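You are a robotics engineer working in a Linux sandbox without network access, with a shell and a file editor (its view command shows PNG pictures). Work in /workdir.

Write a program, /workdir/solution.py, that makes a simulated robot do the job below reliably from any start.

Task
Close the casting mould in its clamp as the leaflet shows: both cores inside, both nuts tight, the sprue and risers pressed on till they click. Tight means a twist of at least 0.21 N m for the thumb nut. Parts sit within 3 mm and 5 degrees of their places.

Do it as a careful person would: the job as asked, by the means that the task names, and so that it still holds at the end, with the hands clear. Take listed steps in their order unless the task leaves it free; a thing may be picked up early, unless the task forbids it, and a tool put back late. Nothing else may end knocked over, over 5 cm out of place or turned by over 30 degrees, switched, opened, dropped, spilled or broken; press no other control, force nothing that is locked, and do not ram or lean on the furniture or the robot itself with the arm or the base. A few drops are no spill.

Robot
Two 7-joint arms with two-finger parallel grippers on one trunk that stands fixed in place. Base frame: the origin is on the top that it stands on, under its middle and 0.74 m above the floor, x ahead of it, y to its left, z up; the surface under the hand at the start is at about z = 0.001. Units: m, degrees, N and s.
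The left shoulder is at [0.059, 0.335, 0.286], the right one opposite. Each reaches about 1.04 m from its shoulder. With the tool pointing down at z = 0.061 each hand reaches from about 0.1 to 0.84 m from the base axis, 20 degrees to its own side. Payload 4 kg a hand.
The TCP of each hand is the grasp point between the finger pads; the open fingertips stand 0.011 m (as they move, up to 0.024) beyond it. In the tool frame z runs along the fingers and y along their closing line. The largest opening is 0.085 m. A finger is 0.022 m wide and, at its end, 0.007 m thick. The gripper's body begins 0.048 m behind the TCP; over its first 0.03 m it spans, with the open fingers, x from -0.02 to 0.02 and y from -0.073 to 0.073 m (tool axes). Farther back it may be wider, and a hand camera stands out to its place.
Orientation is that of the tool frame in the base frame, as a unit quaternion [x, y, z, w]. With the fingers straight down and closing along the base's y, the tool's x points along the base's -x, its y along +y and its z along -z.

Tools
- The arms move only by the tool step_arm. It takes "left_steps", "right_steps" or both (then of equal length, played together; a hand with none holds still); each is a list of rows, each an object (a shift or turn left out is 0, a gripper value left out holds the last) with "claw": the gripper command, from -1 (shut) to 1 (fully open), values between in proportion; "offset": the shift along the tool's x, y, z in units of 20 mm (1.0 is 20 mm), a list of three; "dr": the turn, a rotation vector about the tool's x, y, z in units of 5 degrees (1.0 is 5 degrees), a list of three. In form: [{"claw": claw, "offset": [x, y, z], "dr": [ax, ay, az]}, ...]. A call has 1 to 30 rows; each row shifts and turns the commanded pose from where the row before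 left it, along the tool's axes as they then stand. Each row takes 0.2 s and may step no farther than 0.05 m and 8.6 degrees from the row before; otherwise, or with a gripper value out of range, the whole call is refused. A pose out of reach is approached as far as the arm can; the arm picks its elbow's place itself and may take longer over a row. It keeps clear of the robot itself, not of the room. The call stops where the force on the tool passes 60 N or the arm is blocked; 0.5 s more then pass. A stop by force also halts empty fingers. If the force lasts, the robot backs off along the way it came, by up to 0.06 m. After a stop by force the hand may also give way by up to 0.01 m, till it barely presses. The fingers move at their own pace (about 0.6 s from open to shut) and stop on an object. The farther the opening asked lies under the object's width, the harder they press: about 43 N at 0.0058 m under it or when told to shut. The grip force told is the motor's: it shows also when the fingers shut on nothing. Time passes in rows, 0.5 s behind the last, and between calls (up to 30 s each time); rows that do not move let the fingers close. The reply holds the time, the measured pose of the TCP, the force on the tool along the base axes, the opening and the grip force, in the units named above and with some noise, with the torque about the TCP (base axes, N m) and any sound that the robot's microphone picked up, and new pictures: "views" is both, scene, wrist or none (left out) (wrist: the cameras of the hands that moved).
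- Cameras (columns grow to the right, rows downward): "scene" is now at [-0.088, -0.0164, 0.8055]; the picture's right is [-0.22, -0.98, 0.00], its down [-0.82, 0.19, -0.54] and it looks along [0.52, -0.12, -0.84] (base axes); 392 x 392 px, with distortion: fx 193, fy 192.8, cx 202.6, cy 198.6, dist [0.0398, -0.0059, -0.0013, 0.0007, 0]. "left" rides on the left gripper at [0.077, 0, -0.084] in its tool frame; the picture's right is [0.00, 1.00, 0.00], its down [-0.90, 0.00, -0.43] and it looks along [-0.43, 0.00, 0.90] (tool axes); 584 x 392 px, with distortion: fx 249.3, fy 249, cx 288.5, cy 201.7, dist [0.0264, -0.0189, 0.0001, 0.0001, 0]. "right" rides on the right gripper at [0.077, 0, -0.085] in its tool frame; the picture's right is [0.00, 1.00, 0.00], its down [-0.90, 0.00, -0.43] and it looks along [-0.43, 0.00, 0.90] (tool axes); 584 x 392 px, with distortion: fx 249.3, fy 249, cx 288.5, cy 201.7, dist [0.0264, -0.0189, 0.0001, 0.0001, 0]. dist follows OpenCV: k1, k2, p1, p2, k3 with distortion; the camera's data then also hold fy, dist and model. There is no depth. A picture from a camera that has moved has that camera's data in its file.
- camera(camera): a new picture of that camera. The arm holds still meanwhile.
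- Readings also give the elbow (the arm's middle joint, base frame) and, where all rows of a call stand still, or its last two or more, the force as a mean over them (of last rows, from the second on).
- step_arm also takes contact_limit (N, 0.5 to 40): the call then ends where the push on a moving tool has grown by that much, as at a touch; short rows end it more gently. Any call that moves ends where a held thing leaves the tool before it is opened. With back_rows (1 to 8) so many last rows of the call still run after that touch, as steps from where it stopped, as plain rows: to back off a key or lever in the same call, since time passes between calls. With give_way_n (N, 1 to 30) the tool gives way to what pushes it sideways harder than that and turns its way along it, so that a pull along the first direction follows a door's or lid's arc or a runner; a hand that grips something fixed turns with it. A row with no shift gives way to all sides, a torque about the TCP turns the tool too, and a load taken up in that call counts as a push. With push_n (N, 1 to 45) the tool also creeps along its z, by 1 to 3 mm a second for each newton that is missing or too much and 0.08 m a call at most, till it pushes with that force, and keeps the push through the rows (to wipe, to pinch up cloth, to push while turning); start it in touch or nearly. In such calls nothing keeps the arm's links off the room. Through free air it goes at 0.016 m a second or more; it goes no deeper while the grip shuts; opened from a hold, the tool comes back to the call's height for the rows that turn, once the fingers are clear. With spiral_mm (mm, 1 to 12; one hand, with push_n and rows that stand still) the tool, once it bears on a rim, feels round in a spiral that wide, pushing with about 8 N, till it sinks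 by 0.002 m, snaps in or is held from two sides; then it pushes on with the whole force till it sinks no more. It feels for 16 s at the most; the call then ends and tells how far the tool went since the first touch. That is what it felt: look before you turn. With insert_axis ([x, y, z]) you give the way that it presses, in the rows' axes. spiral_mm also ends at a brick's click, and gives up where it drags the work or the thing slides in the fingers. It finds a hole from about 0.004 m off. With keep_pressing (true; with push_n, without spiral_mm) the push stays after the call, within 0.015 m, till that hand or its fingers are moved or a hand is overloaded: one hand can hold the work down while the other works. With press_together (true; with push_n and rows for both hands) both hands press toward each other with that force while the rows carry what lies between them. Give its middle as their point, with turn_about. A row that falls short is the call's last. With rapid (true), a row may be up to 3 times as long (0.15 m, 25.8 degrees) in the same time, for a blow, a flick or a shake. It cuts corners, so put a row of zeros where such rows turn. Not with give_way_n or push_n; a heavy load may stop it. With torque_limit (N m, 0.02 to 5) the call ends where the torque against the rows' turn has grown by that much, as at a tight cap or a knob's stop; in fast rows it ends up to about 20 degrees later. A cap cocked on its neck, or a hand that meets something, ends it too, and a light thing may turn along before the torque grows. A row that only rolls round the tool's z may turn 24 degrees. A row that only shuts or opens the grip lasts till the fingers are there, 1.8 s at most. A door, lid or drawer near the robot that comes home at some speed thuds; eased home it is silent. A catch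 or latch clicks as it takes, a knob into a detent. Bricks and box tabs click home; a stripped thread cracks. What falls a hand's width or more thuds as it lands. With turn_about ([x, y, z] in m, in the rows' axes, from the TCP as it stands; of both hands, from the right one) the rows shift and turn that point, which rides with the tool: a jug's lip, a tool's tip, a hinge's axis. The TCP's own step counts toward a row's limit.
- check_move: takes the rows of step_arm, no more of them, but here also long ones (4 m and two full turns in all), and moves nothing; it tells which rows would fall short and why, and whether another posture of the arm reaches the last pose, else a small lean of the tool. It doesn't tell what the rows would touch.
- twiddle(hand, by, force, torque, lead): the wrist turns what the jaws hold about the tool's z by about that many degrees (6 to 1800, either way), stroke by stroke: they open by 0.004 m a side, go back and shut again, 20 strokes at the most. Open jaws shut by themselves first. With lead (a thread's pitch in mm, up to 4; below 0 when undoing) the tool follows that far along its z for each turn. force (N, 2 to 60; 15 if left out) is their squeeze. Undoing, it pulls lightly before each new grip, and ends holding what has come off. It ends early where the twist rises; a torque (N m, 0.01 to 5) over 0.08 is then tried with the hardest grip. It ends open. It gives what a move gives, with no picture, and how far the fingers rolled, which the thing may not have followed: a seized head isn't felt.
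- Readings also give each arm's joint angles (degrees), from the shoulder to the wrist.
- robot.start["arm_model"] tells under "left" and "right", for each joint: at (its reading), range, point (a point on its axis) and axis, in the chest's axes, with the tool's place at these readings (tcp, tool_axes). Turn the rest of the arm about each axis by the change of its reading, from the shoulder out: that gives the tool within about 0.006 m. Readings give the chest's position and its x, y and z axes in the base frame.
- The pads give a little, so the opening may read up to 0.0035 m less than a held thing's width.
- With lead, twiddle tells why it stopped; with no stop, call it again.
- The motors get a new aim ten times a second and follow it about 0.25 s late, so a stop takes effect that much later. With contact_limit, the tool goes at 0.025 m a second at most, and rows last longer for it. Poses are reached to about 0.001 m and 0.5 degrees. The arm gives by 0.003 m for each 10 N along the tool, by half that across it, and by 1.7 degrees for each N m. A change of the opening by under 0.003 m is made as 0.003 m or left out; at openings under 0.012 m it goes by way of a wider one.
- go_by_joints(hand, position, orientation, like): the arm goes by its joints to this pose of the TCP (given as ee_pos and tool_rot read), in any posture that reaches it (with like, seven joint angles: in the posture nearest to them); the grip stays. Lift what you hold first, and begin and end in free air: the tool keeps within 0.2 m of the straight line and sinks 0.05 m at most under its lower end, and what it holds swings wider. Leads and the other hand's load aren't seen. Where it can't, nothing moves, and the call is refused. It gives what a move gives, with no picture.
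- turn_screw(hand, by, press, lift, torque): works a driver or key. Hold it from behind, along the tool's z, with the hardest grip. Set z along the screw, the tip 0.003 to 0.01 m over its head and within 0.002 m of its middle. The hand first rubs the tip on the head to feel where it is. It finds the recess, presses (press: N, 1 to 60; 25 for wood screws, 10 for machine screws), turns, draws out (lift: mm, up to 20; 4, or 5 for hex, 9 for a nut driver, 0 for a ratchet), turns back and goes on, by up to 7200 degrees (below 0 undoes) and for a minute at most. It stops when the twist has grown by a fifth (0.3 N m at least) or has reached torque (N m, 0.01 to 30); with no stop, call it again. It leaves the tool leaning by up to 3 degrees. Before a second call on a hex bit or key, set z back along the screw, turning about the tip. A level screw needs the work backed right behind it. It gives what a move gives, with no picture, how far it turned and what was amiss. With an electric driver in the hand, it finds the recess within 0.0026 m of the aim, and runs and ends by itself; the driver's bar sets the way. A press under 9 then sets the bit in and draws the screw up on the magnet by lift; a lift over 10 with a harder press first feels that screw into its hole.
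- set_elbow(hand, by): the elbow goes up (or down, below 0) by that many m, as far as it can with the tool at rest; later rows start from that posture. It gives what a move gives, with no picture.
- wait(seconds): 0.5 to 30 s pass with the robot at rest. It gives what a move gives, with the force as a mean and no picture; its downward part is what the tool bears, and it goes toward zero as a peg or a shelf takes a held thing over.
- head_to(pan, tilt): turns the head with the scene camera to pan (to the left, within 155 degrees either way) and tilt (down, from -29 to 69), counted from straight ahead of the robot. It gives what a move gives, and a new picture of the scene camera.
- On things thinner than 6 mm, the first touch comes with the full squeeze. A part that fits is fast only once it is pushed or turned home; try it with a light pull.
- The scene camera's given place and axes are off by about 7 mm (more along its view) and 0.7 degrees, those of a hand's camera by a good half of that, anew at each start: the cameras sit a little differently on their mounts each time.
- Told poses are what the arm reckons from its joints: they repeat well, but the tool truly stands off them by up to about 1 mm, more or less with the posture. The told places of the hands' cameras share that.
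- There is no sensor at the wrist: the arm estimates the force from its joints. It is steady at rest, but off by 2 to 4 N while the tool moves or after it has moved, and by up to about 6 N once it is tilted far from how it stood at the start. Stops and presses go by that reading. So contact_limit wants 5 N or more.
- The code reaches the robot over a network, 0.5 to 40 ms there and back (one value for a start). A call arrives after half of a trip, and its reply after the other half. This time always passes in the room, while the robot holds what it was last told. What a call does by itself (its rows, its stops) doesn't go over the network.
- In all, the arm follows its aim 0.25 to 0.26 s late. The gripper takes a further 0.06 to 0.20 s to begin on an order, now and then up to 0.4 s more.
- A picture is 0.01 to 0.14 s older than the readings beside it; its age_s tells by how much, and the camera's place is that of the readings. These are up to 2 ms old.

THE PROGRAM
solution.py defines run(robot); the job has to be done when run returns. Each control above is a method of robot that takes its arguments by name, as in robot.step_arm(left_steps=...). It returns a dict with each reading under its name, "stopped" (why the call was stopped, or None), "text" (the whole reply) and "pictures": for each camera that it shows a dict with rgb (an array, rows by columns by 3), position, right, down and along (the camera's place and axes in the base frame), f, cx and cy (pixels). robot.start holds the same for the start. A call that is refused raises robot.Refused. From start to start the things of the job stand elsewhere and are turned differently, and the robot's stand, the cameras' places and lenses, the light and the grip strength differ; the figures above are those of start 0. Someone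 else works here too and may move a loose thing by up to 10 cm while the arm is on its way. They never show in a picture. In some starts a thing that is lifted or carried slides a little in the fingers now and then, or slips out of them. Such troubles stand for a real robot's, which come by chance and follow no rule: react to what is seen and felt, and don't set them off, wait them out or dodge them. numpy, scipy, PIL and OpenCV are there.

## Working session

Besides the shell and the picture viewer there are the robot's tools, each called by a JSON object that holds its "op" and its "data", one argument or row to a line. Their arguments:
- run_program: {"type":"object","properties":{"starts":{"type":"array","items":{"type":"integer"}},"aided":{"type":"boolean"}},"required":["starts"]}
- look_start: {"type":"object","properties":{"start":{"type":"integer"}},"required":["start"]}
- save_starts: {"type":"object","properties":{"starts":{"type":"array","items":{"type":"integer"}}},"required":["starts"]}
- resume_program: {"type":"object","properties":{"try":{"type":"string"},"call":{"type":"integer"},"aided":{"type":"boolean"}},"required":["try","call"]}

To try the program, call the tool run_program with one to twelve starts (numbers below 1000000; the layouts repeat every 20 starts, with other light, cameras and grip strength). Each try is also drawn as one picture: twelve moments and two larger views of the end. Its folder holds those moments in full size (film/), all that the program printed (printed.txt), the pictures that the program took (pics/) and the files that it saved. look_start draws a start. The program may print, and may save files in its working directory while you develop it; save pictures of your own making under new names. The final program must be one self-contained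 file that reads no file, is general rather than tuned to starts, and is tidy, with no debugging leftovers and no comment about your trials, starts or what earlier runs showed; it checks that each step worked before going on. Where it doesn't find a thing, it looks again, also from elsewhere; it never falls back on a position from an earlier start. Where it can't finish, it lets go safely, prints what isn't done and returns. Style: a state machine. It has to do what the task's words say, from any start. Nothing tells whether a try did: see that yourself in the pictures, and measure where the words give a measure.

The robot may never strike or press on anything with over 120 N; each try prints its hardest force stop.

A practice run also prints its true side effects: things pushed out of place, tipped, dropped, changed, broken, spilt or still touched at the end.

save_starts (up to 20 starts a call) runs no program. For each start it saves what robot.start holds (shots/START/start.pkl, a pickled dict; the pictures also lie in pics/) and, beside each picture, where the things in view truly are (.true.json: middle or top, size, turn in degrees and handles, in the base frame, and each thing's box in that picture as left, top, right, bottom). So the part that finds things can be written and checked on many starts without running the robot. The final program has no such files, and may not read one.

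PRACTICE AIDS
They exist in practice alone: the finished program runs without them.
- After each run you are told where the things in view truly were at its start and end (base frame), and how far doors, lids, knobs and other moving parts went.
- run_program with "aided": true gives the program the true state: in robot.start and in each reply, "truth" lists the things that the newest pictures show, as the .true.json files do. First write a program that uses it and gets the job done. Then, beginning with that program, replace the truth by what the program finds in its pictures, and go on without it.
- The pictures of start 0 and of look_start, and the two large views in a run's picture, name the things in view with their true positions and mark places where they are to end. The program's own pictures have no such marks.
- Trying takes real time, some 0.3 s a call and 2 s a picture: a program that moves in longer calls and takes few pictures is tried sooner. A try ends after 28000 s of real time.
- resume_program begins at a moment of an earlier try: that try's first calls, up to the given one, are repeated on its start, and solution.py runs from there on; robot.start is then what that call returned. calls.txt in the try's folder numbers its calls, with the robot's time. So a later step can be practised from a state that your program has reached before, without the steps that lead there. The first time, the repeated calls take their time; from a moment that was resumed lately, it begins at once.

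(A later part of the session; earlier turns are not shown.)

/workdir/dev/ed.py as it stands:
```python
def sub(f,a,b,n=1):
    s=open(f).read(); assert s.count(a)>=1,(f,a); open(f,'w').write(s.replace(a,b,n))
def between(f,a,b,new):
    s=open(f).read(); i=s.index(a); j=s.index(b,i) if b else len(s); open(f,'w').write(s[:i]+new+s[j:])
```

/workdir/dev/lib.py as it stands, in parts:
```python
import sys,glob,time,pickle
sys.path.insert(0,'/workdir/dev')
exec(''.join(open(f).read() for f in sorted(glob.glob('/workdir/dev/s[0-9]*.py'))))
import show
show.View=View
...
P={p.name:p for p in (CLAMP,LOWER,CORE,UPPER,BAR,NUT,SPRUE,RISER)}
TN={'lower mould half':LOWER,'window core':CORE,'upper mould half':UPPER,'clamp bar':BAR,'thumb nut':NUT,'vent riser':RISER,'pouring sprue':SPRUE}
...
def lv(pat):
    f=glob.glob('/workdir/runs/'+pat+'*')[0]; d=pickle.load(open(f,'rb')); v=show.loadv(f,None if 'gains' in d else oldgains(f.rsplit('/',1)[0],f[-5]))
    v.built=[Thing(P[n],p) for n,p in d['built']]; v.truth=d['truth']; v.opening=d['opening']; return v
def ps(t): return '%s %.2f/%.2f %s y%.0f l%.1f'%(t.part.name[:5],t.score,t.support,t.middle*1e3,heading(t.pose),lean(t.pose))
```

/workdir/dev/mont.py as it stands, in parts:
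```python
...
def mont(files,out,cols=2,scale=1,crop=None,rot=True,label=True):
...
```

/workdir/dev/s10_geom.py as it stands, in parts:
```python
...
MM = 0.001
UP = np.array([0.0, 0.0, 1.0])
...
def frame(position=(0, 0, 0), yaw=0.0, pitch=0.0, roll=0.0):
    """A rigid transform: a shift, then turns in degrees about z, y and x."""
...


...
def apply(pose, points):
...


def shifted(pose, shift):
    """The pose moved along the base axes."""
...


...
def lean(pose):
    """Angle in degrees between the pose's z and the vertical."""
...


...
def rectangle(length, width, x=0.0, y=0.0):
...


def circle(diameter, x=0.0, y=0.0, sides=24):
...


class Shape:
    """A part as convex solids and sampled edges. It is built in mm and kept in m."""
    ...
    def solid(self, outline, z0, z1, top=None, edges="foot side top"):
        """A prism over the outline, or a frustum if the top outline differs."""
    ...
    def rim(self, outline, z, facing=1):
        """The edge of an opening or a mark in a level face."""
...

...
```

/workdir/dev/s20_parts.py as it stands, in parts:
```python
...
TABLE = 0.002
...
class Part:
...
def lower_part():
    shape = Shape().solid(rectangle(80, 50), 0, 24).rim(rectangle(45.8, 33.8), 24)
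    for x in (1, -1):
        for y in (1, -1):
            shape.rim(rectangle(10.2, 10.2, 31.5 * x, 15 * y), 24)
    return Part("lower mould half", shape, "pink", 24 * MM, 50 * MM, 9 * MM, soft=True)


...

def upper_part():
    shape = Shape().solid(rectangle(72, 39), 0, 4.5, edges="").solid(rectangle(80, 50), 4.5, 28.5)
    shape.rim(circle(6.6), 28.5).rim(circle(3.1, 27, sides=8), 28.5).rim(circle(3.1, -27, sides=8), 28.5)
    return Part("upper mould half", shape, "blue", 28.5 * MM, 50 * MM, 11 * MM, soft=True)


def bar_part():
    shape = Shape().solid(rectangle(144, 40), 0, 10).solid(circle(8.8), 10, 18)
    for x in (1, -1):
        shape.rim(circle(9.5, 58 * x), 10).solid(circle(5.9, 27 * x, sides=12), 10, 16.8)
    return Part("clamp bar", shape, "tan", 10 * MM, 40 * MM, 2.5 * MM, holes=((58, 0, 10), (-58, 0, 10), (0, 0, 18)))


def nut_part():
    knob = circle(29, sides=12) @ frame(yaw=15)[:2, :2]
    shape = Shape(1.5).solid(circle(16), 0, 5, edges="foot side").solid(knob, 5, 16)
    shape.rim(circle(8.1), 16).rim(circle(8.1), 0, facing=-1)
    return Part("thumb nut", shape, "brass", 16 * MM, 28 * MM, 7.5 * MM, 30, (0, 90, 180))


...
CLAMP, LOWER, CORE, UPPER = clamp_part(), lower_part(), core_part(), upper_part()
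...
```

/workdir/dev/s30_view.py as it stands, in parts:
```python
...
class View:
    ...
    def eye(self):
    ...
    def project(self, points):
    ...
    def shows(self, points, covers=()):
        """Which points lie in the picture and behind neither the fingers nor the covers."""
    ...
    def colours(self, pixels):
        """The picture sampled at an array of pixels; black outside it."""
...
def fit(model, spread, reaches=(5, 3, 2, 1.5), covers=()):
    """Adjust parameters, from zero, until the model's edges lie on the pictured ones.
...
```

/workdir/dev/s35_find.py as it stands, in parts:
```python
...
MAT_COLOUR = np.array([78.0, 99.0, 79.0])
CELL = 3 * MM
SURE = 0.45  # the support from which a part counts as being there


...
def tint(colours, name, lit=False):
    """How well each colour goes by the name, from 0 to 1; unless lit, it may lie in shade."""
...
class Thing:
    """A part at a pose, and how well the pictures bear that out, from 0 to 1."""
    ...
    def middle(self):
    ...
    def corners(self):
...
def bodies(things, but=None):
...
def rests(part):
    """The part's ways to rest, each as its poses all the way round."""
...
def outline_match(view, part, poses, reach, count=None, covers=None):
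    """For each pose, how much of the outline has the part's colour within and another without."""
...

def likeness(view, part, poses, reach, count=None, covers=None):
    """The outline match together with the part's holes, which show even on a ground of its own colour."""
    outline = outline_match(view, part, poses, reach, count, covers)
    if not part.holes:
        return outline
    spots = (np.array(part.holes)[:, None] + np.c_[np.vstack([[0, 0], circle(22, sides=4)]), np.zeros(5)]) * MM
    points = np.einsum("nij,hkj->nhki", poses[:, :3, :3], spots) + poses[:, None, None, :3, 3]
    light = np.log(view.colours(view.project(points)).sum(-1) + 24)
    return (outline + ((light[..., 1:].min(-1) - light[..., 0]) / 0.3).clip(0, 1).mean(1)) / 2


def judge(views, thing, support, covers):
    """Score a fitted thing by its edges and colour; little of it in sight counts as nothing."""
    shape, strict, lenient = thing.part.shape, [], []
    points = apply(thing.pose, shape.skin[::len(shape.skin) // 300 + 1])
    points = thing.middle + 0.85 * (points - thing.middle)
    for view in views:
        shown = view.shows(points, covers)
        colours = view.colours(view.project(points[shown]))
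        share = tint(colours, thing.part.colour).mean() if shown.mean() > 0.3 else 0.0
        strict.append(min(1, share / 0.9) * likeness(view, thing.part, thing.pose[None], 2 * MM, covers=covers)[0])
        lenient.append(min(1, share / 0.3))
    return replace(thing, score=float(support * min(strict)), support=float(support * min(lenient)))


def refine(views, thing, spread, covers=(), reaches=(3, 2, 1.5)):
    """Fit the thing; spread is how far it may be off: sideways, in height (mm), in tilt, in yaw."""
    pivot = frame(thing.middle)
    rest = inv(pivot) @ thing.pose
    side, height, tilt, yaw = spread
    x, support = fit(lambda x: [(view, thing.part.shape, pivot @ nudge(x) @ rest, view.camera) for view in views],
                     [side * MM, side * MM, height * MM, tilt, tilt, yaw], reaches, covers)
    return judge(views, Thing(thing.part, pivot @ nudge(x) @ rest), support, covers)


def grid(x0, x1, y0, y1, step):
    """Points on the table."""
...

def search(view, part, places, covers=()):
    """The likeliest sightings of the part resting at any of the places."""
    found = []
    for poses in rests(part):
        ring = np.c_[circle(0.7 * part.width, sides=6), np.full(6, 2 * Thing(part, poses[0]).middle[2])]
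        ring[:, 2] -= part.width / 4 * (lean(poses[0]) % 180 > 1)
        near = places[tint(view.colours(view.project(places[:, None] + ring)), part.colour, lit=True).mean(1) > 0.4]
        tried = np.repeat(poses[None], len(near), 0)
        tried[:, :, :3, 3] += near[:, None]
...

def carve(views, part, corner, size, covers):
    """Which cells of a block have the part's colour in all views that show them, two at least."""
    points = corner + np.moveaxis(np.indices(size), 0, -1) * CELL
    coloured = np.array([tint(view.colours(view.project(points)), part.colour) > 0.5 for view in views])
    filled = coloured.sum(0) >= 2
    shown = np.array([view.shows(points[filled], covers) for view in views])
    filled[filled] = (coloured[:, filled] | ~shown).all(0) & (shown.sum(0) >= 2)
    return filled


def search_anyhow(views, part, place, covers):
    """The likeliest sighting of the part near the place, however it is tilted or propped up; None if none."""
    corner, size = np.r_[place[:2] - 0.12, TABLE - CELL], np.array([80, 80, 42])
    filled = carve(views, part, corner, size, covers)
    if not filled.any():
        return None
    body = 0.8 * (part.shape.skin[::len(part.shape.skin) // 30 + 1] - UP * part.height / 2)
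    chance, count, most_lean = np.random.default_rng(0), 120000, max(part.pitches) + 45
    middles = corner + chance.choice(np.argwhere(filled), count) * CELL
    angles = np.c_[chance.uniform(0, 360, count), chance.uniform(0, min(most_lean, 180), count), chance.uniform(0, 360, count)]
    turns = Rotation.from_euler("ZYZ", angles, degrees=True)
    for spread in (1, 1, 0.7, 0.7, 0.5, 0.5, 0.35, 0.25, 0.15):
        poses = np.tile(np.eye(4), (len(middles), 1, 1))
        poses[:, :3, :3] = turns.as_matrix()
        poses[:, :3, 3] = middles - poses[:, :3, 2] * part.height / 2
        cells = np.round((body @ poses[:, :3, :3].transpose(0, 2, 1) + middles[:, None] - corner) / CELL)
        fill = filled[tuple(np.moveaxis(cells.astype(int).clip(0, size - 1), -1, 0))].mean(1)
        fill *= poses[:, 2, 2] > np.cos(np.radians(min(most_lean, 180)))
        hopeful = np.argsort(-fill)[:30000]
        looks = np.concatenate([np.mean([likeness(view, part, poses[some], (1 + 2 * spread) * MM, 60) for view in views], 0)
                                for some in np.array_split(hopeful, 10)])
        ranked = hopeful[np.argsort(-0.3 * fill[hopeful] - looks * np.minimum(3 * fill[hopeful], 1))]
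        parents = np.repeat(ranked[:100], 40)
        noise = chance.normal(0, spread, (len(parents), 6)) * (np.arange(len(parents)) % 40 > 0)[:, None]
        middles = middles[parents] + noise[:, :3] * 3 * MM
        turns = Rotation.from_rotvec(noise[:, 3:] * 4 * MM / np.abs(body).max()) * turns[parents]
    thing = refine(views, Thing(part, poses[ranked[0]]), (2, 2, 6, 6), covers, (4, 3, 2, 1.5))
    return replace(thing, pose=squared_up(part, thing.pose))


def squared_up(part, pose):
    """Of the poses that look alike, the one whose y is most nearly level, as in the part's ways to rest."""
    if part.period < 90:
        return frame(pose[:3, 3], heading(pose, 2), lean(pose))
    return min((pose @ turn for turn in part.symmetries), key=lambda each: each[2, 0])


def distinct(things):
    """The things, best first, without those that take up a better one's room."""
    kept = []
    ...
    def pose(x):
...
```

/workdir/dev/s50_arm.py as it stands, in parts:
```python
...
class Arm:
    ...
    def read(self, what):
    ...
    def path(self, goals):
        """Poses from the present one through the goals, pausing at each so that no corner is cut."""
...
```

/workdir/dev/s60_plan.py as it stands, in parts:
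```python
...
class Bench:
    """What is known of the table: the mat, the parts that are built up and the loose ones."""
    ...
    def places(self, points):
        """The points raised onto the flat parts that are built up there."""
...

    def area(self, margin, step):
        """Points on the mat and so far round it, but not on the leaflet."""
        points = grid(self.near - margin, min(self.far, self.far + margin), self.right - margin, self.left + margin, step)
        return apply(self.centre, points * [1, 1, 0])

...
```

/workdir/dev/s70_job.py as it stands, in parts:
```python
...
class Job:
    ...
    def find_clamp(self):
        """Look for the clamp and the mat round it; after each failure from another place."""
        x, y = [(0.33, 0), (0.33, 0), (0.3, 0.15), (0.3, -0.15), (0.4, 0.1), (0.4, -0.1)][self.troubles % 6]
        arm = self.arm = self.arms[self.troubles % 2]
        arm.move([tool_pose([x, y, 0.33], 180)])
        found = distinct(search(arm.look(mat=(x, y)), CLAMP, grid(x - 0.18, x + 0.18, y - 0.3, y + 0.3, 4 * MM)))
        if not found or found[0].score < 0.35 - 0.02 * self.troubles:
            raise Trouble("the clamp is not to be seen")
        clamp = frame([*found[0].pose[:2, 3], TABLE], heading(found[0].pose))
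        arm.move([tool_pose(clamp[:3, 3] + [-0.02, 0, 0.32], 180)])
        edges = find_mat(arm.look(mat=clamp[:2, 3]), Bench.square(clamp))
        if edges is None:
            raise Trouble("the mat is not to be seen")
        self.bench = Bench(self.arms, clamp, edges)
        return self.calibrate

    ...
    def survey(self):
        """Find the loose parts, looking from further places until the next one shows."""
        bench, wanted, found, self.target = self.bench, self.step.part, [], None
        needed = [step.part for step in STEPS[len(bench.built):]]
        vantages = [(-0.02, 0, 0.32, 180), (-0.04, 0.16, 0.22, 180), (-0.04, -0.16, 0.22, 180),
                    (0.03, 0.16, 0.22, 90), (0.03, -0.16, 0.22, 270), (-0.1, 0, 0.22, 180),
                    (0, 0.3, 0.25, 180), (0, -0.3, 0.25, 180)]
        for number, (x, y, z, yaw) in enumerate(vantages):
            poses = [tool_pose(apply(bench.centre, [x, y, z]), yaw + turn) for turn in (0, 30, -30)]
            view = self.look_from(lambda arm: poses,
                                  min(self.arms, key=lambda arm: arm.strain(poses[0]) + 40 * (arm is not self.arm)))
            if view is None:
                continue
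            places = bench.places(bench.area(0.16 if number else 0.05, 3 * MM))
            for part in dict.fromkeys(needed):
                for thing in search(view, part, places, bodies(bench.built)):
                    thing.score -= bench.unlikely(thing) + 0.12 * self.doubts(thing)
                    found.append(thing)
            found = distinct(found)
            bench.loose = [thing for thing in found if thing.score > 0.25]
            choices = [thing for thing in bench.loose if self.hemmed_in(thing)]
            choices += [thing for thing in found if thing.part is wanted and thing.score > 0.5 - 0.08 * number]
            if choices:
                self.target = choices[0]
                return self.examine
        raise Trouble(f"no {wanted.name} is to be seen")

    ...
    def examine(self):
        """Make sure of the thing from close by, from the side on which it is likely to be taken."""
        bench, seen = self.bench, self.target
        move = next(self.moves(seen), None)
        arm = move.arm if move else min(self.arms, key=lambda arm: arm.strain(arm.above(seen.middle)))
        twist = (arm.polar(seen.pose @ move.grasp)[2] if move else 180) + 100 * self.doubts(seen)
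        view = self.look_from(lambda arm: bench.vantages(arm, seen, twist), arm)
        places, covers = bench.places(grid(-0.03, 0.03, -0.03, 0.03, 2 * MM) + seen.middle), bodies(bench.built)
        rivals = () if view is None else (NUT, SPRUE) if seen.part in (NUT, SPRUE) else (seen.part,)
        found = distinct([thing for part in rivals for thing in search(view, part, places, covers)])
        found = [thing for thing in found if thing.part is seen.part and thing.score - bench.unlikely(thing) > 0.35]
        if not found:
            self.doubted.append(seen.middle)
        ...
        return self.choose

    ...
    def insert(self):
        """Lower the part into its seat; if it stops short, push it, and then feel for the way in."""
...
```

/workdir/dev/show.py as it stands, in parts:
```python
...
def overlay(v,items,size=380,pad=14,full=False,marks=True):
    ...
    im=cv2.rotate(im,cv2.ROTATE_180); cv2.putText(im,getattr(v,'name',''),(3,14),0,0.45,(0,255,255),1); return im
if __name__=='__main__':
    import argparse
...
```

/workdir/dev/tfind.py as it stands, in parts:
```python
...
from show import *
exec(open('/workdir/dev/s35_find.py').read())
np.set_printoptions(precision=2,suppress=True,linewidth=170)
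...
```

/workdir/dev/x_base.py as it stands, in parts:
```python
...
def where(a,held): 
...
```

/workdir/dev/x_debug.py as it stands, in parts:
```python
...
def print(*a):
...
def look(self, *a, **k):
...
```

View /workdir/a.png

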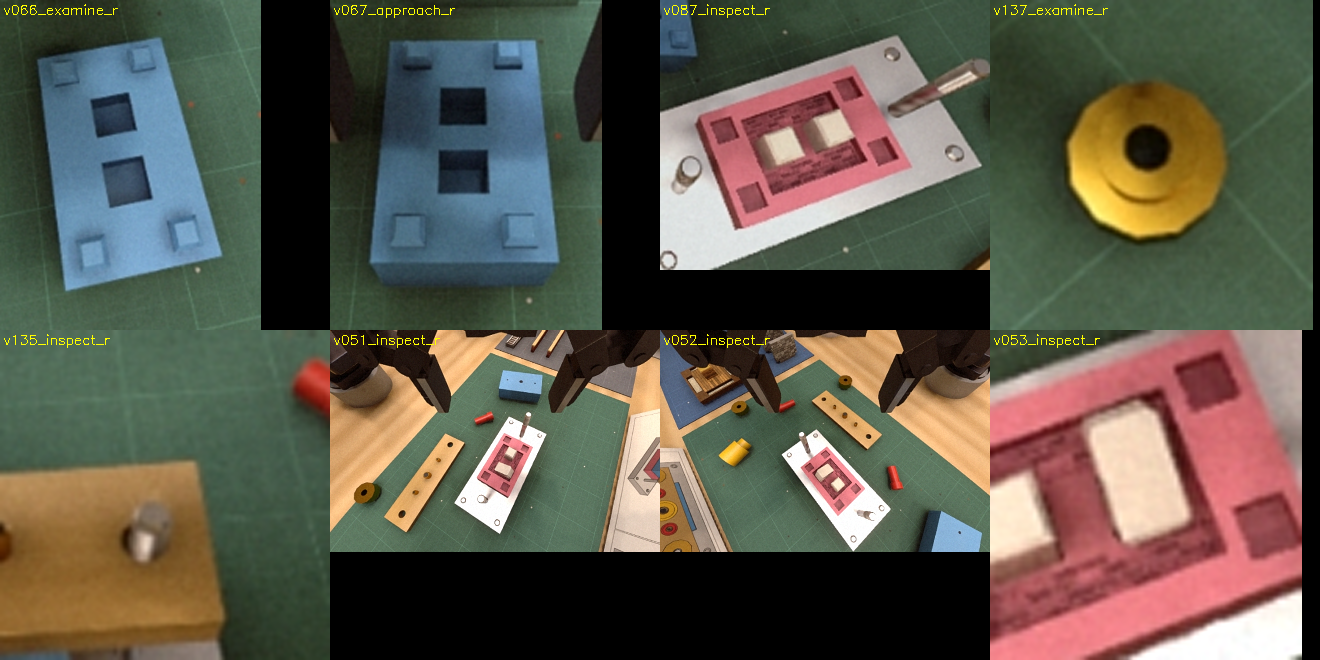

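```bash
cd /workdir; cat > /tmp/e3.py <<'E'
import sys; sys.path.insert(0,'/workdir/dev')
from ed import *
import os; os.chdir('/workdir/dev')
between('s20_parts.py','def upper_part','def bar_part','''def upper_part():
    shape = Shape().solid(rectangle(80, 50), 4.5, 28.5).rim(circle(6.6), 28.5)
    for x in (1, -1):
        shape.rim(circle(3.1, 27 * x, sides=8), 28.5).rim(rectangle(14, 14, 12 * x), 4.5, facing=-1)
        for y in (1, -1):
            shape.solid(rectangle(9, 9, 31.5 * x, 15 * y), 0, 4.5, edges="")
    return Part("upper mould half", shape, "blue", 28.5 * MM, 50 * MM, 11 * MM, 180, (0, 90, 180), soft=True,
                holes=((0, 0, 28.5), (12, 0, 4.5), (-12, 0, 4.5)))


''')
sub('s20_parts.py','''24 * MM, 50 * MM, 9 * MM, soft=True)''','''24 * MM, 50 * MM, 9 * MM, 180, (0, 90, 180), soft=True)''')
between('s35_find.py','''    spots = (np.array(part.holes)''','def judge','''    holes = np.array(part.holes) * MM
    spots = holes[:, None] + np.c_[np.vstack([[0, 0], circle(22 * MM, sides=4)]), np.zeros(5)]
    points = np.einsum("nij,hkj->nhki", poses[:, :3, :3], spots) + poses[:, None, None, :3, 3]
    light = np.log(view.colours(view.project(points)).sum(-1) + 24)
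    dark = ((light[..., 1:].min(-1) - light[..., 0]) / 0.3).clip(0, 1)
    uppermost = poses[:, 2, 2, None] * np.sign(holes[:, 2] - part.height / 2) > 0.5
    return (outline + (dark * uppermost).sum(1) / uppermost.sum(1).clip(1)) / 2


''')
E
python3 /tmp/e3.py; cat > dev/tany.py <<'E'
exec(open('/workdir/dev/lib.py').read())
import re,os
def cases(pats):
    for d in sorted(sum((glob.glob('/workdir/runs/'+p) for p in pats),[])):
        run=d.split('/')[-1]; fs=[f.split('/')[-1] for f in sorted(glob.glob(d+'/v*'))]
        L=open(d+'/log.txt').read()
        parts=re.findall(r'[\d.]+ inspect [lr] (.*)',L); groups=[]
        for i,f in enumerate(fs):
            if 'inspect' in f:
                if groups and len(groups[-1])<3 and groups[-1][-1]==fs[i-1]: groups[-1].append(f)
                else: groups.append([f])
        for name,g in zip(parts,groups):
            if len(g)<2: continue
            vs=[lv(run+'/'+f[:4]) for f in g]; part=P[name]
            place=np.mean([(v.tool@frame([0.03,0,0]))[:3,3] for v in vs],0)
            T={tuple(t['centre']):t for v in vs for t in v.truth or [] if t['name'] in TN}
            free=[t for t in T.values() if not any(b.part is TN[t['name']] and np.linalg.norm(b.middle-t['centre'])<.004 for b in vs[0].built)]
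            mine=sorted([t for t in free if TN[t['name']] is part],key=lambda t:np.linalg.norm((t['centre']-place)[:2]))
            if not mine or np.abs((mine[0]['centre']-place)[:2]).max()>.11: continue
            twins=[(part.shape,shifted(frame(t['centre']),-UP*part.height/2)) for t in mine[1:] if t['tilt']<20 and np.linalg.norm(np.subtract(t['centre'],mine[0]['centre']))>.01]
            yield run+'/'+g[0][:4],vs,part,place,bodies(vs[0].built)+twins,mine[0]
if __name__=='__main__':
    ims=[]; seen=set()
    for name,vs,part,place,covers,true in cases(sys.argv[1].split(',')):
        key=(name[:11],part.name,tuple(np.round(np.array(true['centre'])*200)),true['tilt']//10)
        if key in seen or len(sys.argv)>2 and sys.argv[2] not in part.name+name: continue
        seen.add(key); t0=time.time(); b=Bench([],vs[0].built[0].pose,(-.166,.154,-.238,.238)); b.built=vs[0].built
        r=search_anyhow(vs,part,place,covers) if 'b' not in search_anyhow.__code__.co_varnames and search_anyhow.__code__.co_argcount==4 else None
        r=r if isinstance(r,list) else [r]
        t=r[0] if r else None
        if t is None: print(name,part.name[:5],'NONE',true['centre'],true['tilt']); continue
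        e=np.array(true['centre'])-t.middle; dl=lean(t.pose)-true['tilt']
        if part is CORE: dl=min(abs(dl),abs(180-lean(t.pose)-true['tilt']))
        bad=np.linalg.norm(e[:2])>.003 or abs(dl)>8
        print(name[4:],'BAD' if bad else '   ',ps(t),'err',np.round(e*1e3,1),'true tilt',true['tilt'],'| next',[ '%.2f l%.0f'%(o.score,lean(o.pose)) for o in r[1:3]],'%.1fs'%(time.time()-t0))
        if bad: ims+=[show.overlay(v,[(part.name,t.pose)],250,30) for v in vs]
    if ims: mont(ims[:24],'/workdir/a.png',6,rot=False)
E
python3 dev/tany.py '025_*'
```

```text
start12/v014     lower 0.86/0.86 [337.95  -3.22  27.4 ] y-91 l4.8 err [ 0.1  0.2 -0.4] true tilt 5 | next [] 2.7s
start12/v029     core 0.56/0.77 [334.75  17.69  47.8 ] y89 l0.9 err [0.2 0.3 0.2] true tilt 0 | next [] 2.9s
start12/v045     core 0.81/0.81 [381.28 138.36  16.12] y129 l1.4 err [-0.3  0.6 -2.1] true tilt 0 | next [] 3.1s
start12/v051     core 0.76/0.78 [341.65 -17.34  36.97] y-2 l68.4 err [ 0.4  0.3 -2. ] true tilt 61 | next [] 3.0s
start12/v058     upper 0.85/0.87 [345.78 -12.78  55.58] y-94 l8.0 err [ 0.2  0.8 -0.6] true tilt 7 | next [] 3.4s
start13/v014     lower 0.97/0.97 [337.89  -7.48  26.87] y91 l4.8 err [0.1 0.5 0.1] true tilt 5 | next [] 2.5s
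start13/v029 BAD core 0.20/0.45 [348.97 -53.6   42.99] y-145 l111.8 err [-44.   99.6 -18. ] true tilt 90 | next [] 2.7s
start13/v061     core 0.73/0.84 [329.65 -32.26  46.49] y88 l1.4 err [0.4 0.3 1.5] true tilt 0 | next [] 2.7s
start13/v085     upper 0.94/0.94 [438.75  40.16  24.81] y168 l157.5 err [0.3 0.8 0.2] true tilt 157 | next [] 3.3s
start13/v093     upper 0.97/0.97 [445.58  40.93  23.64] y170 l161.4 err [0.4 0.1 0.4] true tilt 161 | next [] 3.4s
start15/v014 BAD lower 0.91/0.92 [278.34 -11.33  30.51] y82 l179.5 err [-0.3  0.3 -0.5] true tilt 0 | next [] 2.6s
start15/v029     core 0.87/0.94 [288.06 -14.06  36.58] y89 l38.3 err [-0.1  0.1 -0.6] true tilt 139 | next [] 2.9s
start15/v044     core 0.55/0.93 [288.82 -29.84  48.5 ] y86 l1.2 err [ 0.2 -0.2 -0.5] true tilt 0 | next [] 2.8s
start15/v059     upper 0.88/0.97 [202.66  12.96  26.69] y88 l178.4 err [ 0.3  0.  -0.7] true tilt 180 | next [] 3.5s
start21/v014     lower 0.94/0.96 [284.13  90.49  30.14] y82 l7.1 err [-0.1  0.5 -0.1] true tilt 7 | next [] 2.7s
start21/v029 BAD core 0.66/0.66 [221.98 105.48  10.22] y94 l108.0 err [ 1.  -0.5 -1.2] true tilt 90 | next [] 3.0s
start21/v052 BAD core 0.47/0.67 [282.24  56.1   51.45] y38 l87.3 err [-0.2  3.9 -3.4] true tilt 0 | next [] 2.8s
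start21/v067     upper 0.82/0.83 [289.55  94.49  53.31] y90 l6.8 err [-0.6  0.5  0.7] true tilt 7 | next [] 3.3s
start21/v081     upper 0.87/0.89 [288.49  95.3   45.22] y91 l1.1 err [-0.5 -0.3  0.8] true tilt 0 | next [] 3.3s
start21/v088     clamp 0.53/0.79 [289.29  95.38  64.38] y-90 l0.6 err [-0.3  0.6  4.6] true tilt 0 | next [] 3.7s
start21/v095 BAD thumb 0.39/0.43 [174.87 168.11  18.72] y159 l151.5 err [ 1.1 -0.1 -8.7] true tilt 0 | next [] 2.2s
start21/v113     thumb 0.70/0.89 [344.74 -10.9   16.3 ] y76 l91.0 err [ 0.3 -0.1 -1.3] true tilt 90 | next [] 2.3s
start21/v133 BAD thumb 0.50/0.53 [197.08 -34.18  12.78] y-96 l150.2 err [-0.1  2.2 -2.8] true tilt 180 | next [] 2.0s
start21/v143 BAD thumb 0.29/0.42 [298.27 -82.79  17.69] y179 l130.9 err [-10.3 119.8  60.3] true tilt 180 | next [] 2.0s
```

View /workdir/a.png

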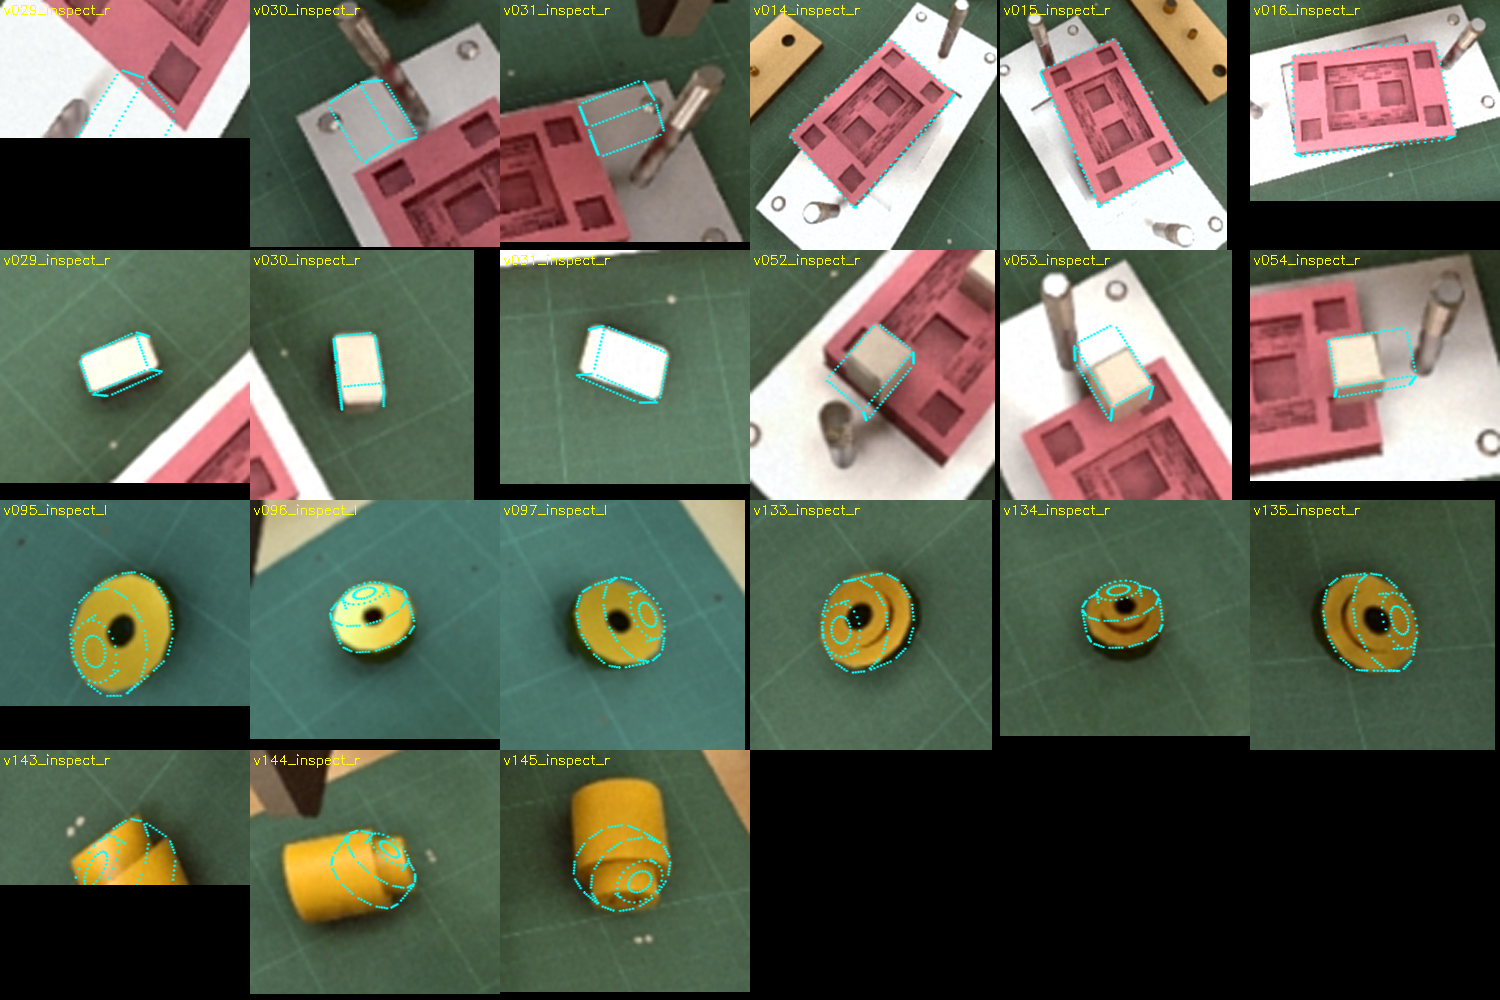

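```bash
cd /workdir; cat > /tmp/e4.py <<'E'
import sys; sys.path.insert(0,'/workdir/dev')
from ed import *
import os; os.chdir('/workdir/dev')
F='s35_find.py'
sub('s20_parts.py','''7.5 * MM, 30, (0, 90, 180))''','''7.5 * MM, 30, (0, 90, 180),
                holes=((0, 0, 16), (0, 0, 0)))''')
between(F,'def likeness','def refine','''def hole_match(view, part, poses):
    """For each pose, how much darker than their surroundings the uppermost holes are; nan without any."""
    holes = np.array(part.holes) * MM
    spots = holes[:, None] + np.c_[np.vstack([[0, 0], circle(22 * MM, sides=4)]), np.zeros(5)]
    points = np.einsum("nij,hkj->nhki", poses[:, :3, :3], spots) + poses[:, None, None, :3, 3]
    light = np.log(view.colours(view.project(points)).sum(-1) + 24)
    dark = ((light[..., 1:].min(-1) - light[..., 0]) / 0.3).clip(0, 1)
    uppermost = poses[:, 2, 2, None] * np.sign(holes[:, 2] - part.height / 2) > 0.5
    return (dark * uppermost).sum(1) / np.where(uppermost.any(1), uppermost.sum(1), np.nan)


def likeness(views, part, poses, reach, count=None, covers=None):
    """The outline match together with the part's holes, which show even on a ground of its own colour."""
    outline = np.mean([outline_match(view, part, poses, reach, count, covers) for view in views], axis=0)
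    if not part.holes:
        return outline
    holes = np.mean([hole_match(view, part, poses) for view in views], axis=0)
    return np.where(np.isnan(holes), 0.9 * outline, (outline + holes) / 2)


def judge(views, thing, support, covers):
    """Score a fitted thing by its edges and colour, in the views that show enough of it."""
    part, strict, lenient = thing.part, [], []
    points = apply(thing.pose, part.shape.skin[::len(part.shape.skin) // 300 + 1])
    points = thing.middle + 0.85 * (points - thing.middle)
    for view in views:
        shown = view.shows(points, covers)
        if shown.mean() > 0.3:
            share = tint(view.colours(view.project(points[shown])), part.colour).mean()
            strict.append(min(1, share / 0.9) * likeness([view], part, thing.pose[None], 2 * MM, covers=covers)[0])
            lenient.append(min(1, share / 0.3))
    if 2 * len(strict) < len(views):
        return replace(thing, score=0.0, support=0.0)
    plain = part is LOWER and not thing.upright  # a plain face fits the part whichever way up it is
    return replace(thing, score=float(support * np.mean(strict) * (1 - 0.2 * plain)), support=float(support * min(lenient)))


''')
between(F,'def search(','def carve','''def search(views, part, places, covers=()):
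    """The likeliest sightings of the part resting at any of the places."""
    found = []
    for poses in rests(part):
        rest = Thing(part, poses[0])
        ring = np.c_[circle(0.7 * min(part.width, np.ptp(rest.corners[:, 0])), sides=6), np.full(6, 2 * rest.middle[2])]
        ring[:, 2] -= part.width / 4 * rest.lying
        near = places[np.any([tint(view.colours(view.project(places[:, None] + ring)), part.colour, lit=True).mean(1) > 0.4
                              for view in views], axis=0)]
        tried = np.repeat(poses[None], len(near), 0)
        tried[:, :, :3, 3] += near[:, None]
        tried = tried.reshape(-1, 4, 4)
        for count, keep in ((20, 15000), (100, 2000)):
            if len(tried) > keep:
                batches = np.array_split(tried, len(tried) // 5000 + 1)
                scores = np.concatenate([likeness(views, part, some, 3 * MM, count) for some in batches])
                tried = tried[np.argsort(-scores)[:keep]]
        scores = likeness(views, part, tried, 2.2 * MM) if len(tried) else np.zeros(1)
        for _ in range(5):
            if scores.max() < 0.3:
                break
            best = Thing(part, tried[scores.argmax()])
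            thing = refine(views, best, (2, 0.7, 0.3, 5), covers, (4, 2, 1.5))
            if len(poses) > 1 and 0.1 < thing.support < 0.85:
                turned = np.array([shifted(pose, thing.middle - Thing(part, pose).middle) for pose in poses])
                other = Thing(part, turned[likeness(views, part, turned, MM).argmax()])
                thing = max(thing, refine(views, other, (2, 0.7, 0.3, 5), covers), key=lambda each: each.score)
            found.append(thing)
            middles = tried[:, :3, 3] + tried[:, :3, 2] * part.height / 2
            scores[np.linalg.norm(middles - best.middle, axis=1) < 0.8 * part.width] = 0
    return found


''')
between(F,'def search_anyhow','def squared_up','''def search_anyhow(views, part, place, covers):
    """Sightings of the part near the place, however it is tilted or propped up.

    Random poses within the cells of its colour are bred for how well they fit.
    """
    corner, size = np.r_[place[:2] - REACH, TABLE - CELL], np.array([2 * REACH / CELL, 2 * REACH / CELL, 42], int)
    filled = carve(views, part, corner, size, covers)
    if not filled.any():
        return []
    body = 0.8 * (part.shape.skin[::len(part.shape.skin) // 30 + 1] - UP * part.height / 2)
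    chance, count, most_lean = np.random.default_rng(0), 120000, min(max(part.pitches) + 45, 180)
    middles = corner + chance.choice(np.argwhere(filled), count) * CELL
    turns = Rotation.from_euler("ZYZ", chance.uniform(0, [360, most_lean, 360], (count, 3)), degrees=True)
    for spread in (1, 1, 0.7, 0.7, 0.5, 0.5, 0.35, 0.25, 0.15):
        poses = np.tile(np.eye(4), (len(middles), 1, 1))
        poses[:, :3, :3] = turns.as_matrix()
        poses[:, :3, 3] = middles - poses[:, :3, 2] * part.height / 2
        cells = np.round((body @ poses[:, :3, :3].transpose(0, 2, 1) + middles[:, None] - corner) / CELL)
        fill = filled[tuple(np.moveaxis(cells.astype(int).clip(0, size - 1), -1, 0))].mean(1)
        fill *= poses[:, 2, 2] >= np.cos(np.radians(most_lean))
        hopeful = np.argsort(-fill)[:30000]
        looks = np.concatenate([likeness(views, part, poses[some], (1 + 2 * spread) * MM, 60)
                                for some in np.array_split(hopeful, 10)])
        ranked, broods = hopeful[np.argsort(-0.2 * fill[hopeful] - looks * np.minimum(3 * fill[hopeful], 1))], []
        while len(ranked) and len(broods) < 4:
            akin = np.linalg.norm(middles[ranked] - middles[ranked[0]], axis=1) < 0.7 * part.girth
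            broods.append(ranked[akin][:40])
            ranked = ranked[~akin]
        parents = np.repeat(np.concatenate(broods), 40)
        noise = chance.normal(0, spread, (len(parents), 6)) * (np.arange(len(parents)) % 40 > 0)[:, None]
        middles = middles[parents] + noise[:, :3] * 3 * MM
        turns = Rotation.from_rotvec(noise[:, 3:] * 4 * MM / np.abs(body).max()) * turns[parents]
    flips = [np.eye(4)] + [frame(UP * part.height, pitch=180)] * (180 in part.pitches)
    found = [refine(views, Thing(part, poses[brood[0]] @ flip), (2, 3, 8, 6), covers, (5, 4, 3, 2, 1.5))
             for brood in broods for flip in flips]
    return [replace(thing, pose=squared_up(part, thing.pose)) for thing in found]


''')
sub(F,'''CELL = 3 * MM
''','''CELL = 3 * MM
REACH = 0.12  # how far round the place of a mishap a part is looked for
''')
J='s70_job.py'
sub(J,'distinct(search(arm.look(mat=(x, y)), CLAMP','distinct(search([arm.look(mat=(x, y))], CLAMP')
sub(J,'in search(view, part, places, bodies','in search([view], part, places, bodies')
sub(J,'in search(view, part, places, covers)','in search([view], part, places, covers)')
sub('s60_plan.py','''    def area(self''','''    def locate(self, views, part, place):
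        """All sightings, in several views, of an unaccounted part near the place, best first."""
        covers = bodies(self.built + self.loose)
        found = search(views, part, self.places(grid(-REACH, REACH, -REACH, REACH, CELL) + [*place[:2], 0]), covers)
        found += [replace(thing, score=thing.score - 0.08) for thing in search_anyhow(views, part, place, covers)]
        return sorted(found, key=lambda thing: -thing.score)

    def area(self''')
E
python3 /tmp/e4.py; python3 - <<'E'
s=open('/workdir/dev/tany.py').read()
s=s.replace("r=search_anyhow(vs,part,place,covers) if 'b' not in search_anyhow.__code__.co_varnames and search_anyhow.__code__.co_argcount==4 else None","b.loose=[Thing(part,c[1]) for c in covers[len(b.built):]]; r=b.locate(vs,part,place)")
s=s.replace("'%.2f l%.0f'%(o.score,lean(o.pose)) for o in r[1:3]]","'%.2f l%.0f d%.0f'%(o.score,lean(o.pose),1e3*np.linalg.norm(o.middle-t.middle)) for o in r if np.linalg.norm(o.middle-t.middle)>.003 or abs(lean(o.pose)-lean(t.pose))>8][:2]")
open('/workdir/dev/tany.py','w').write(s)
E
python3 dev/tany.py '025_*'
```

```text
start12/v014     lower 0.78/0.86 [337.94  -3.21  27.39] y-91 l4.9 err [ 0.1  0.2 -0.4] true tilt 5 | next ['0.63 l174 d1', '0.60 l180 d1'] 7.6s
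start12/v029     core 0.69/0.76 [334.73  17.44  47.29] y86 l0.1 err [0.3 0.6 0.7] true tilt 0 | next ['0.40 l90 d40', '0.37 l8 d12'] 4.9s
start12/v045     core 0.82/0.82 [381.06 138.49  13.56] y38 l0.0 err [-0.1  0.5  0.4] true tilt 0 | next ['0.32 l8 d15', '0.28 l90 d113'] 5.1s
start12/v051     core 0.68/0.77 [341.64 -17.33  36.9 ] y-2 l111.6 err [ 0.4  0.3 -1.9] true tilt 61 | next ['0.55 l90 d4', '0.35 l0 d11'] 5.9s
start12/v058     upper 0.78/0.88 [345.78 -12.77  55.59] y-94 l8.1 err [ 0.2  0.8 -0.6] true tilt 7 | next ['0.30 l91 d38', '0.25 l172 d4'] 11.9s
start13/v014     lower 0.89/0.97 [337.9   -7.49  26.85] y91 l4.8 err [0.1 0.5 0.2] true tilt 5 | next ['0.67 l175 d0', '0.63 l180 d2'] 7.1s
start13/v029     core 0.56/0.76 [304.34  45.39  23.87] y59 l90.0 err [0.7 0.6 1.1] true tilt 90 | next ['0.29 l0 d11', '0.28 l0 d7'] 4.9s
start13/v061     core 0.76/0.81 [329.69 -32.23  46.84] y-1 l0.1 err [0.3 0.2 1.2] true tilt 0 | next ['0.37 l13 d8', '0.26 l0 d41'] 5.1s
start13/v085     upper 0.86/0.94 [438.76  40.15  24.77] y168 l157.5 err [0.2 0.8 0.2] true tilt 157 | next ['0.37 l180 d9', '0.32 l23 d4'] 9.8s
start13/v093     upper 0.89/0.97 [445.57  40.93  23.63] y170 l161.4 err [0.4 0.1 0.4] true tilt 161 | next ['0.43 l180 d6', '0.32 l19 d5'] 10.6s
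start15/v014     lower 0.95/0.96 [278.44 -11.33  30.71] y81 l0.1 err [-0.4  0.3 -0.7] true tilt 0 | next ['0.73 l180 d0', '0.64 l179 d0'] 7.8s
start15/v029     core 0.80/0.94 [288.08 -14.12  36.5 ] y89 l38.7 err [-0.1  0.1 -0.5] true tilt 139 | next ['0.31 l90 d32', '0.29 l18 d14'] 5.8s
start15/v044     core 0.77/0.92 [288.85 -29.83  47.78] y86 l0.1 err [ 0.1 -0.2  0.2] true tilt 0 | next ['0.37 l90 d37', '0.33 l90 d67'] 5.1s
start15/v059     upper 0.84/0.97 [202.66  12.96  26.7 ] y88 l178.4 err [ 0.3  0.  -0.7] true tilt 180 | next ['0.34 l0 d14', '0.32 l180 d13'] 9.2s
start21/v014     lower 0.87/0.96 [284.13  90.48  30.12] y82 l7.1 err [-0.1  0.5 -0.1] true tilt 7 | next ['0.68 l174 d0', '0.57 l180 d1'] 6.8s
start21/v029     core 0.76/0.77 [222.66 104.69   8.77] y8 l90.0 err [0.3 0.3 0.2] true tilt 90 | next ['0.54 l52 d3', '0.50 l79 d2'] 4.9s
start21/v052     core 0.67/0.86 [281.74  59.8   47.81] y-1 l0.1 err [0.3 0.2 0.2] true tilt 0 | next ['0.44 l87 d5', '0.26 l0 d47'] 4.9s
start21/v067     upper 0.73/0.83 [289.55  94.52  53.28] y90 l6.7 err [-0.6  0.5  0.7] true tilt 7 | next ['0.22 l173 d5', '0.14 l180 d16'] 10.6s
start21/v081     upper 0.87/0.89 [288.26  95.33  45.26] y91 l0.1 err [-0.3 -0.3  0.7] true tilt 0 | next ['0.24 l180 d15', '0.21 l179 d4'] 10.5s
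start21/v088     clamp 0.60/0.79 [289.36  95.33  64.3 ] y90 l0.1 err [-0.4  0.7  4.7] true tilt 0 | next ['0.12 l0 d33', '0.11 l0 d33'] 8.4s
start21/v095     thumb 0.85/0.91 [176.76 167.51  10.08] y18 l0.1 err [-0.8  0.5 -0.1] true tilt 0 | next ['0.58 l17 d4', '0.48 l180 d3'] 4.4s
start21/v113     thumb 0.70/0.91 [344.85 -11.02  16.1 ] y78 l90.1 err [ 0.1  0.  -1.1] true tilt 90 | next ['0.25 l90 d88', '0.19 l90 d76'] 5.0s
start21/v133     thumb 0.79/0.86 [197.12 -31.85  10.57] y-153 l179.9 err [-0.1 -0.2 -0.6] true tilt 180 | next ['0.78 l0 d4', '0.47 l26 d2'] 6.0s
start21/v143 BAD thumb 0.40/0.53 [288.37  36.35  78.96] y-62 l163.0 err [-0.4  0.7 -1. ] true tilt 180 | next ['0.33 l0 d3', '0.26 l24 d4'] 6.2s
```

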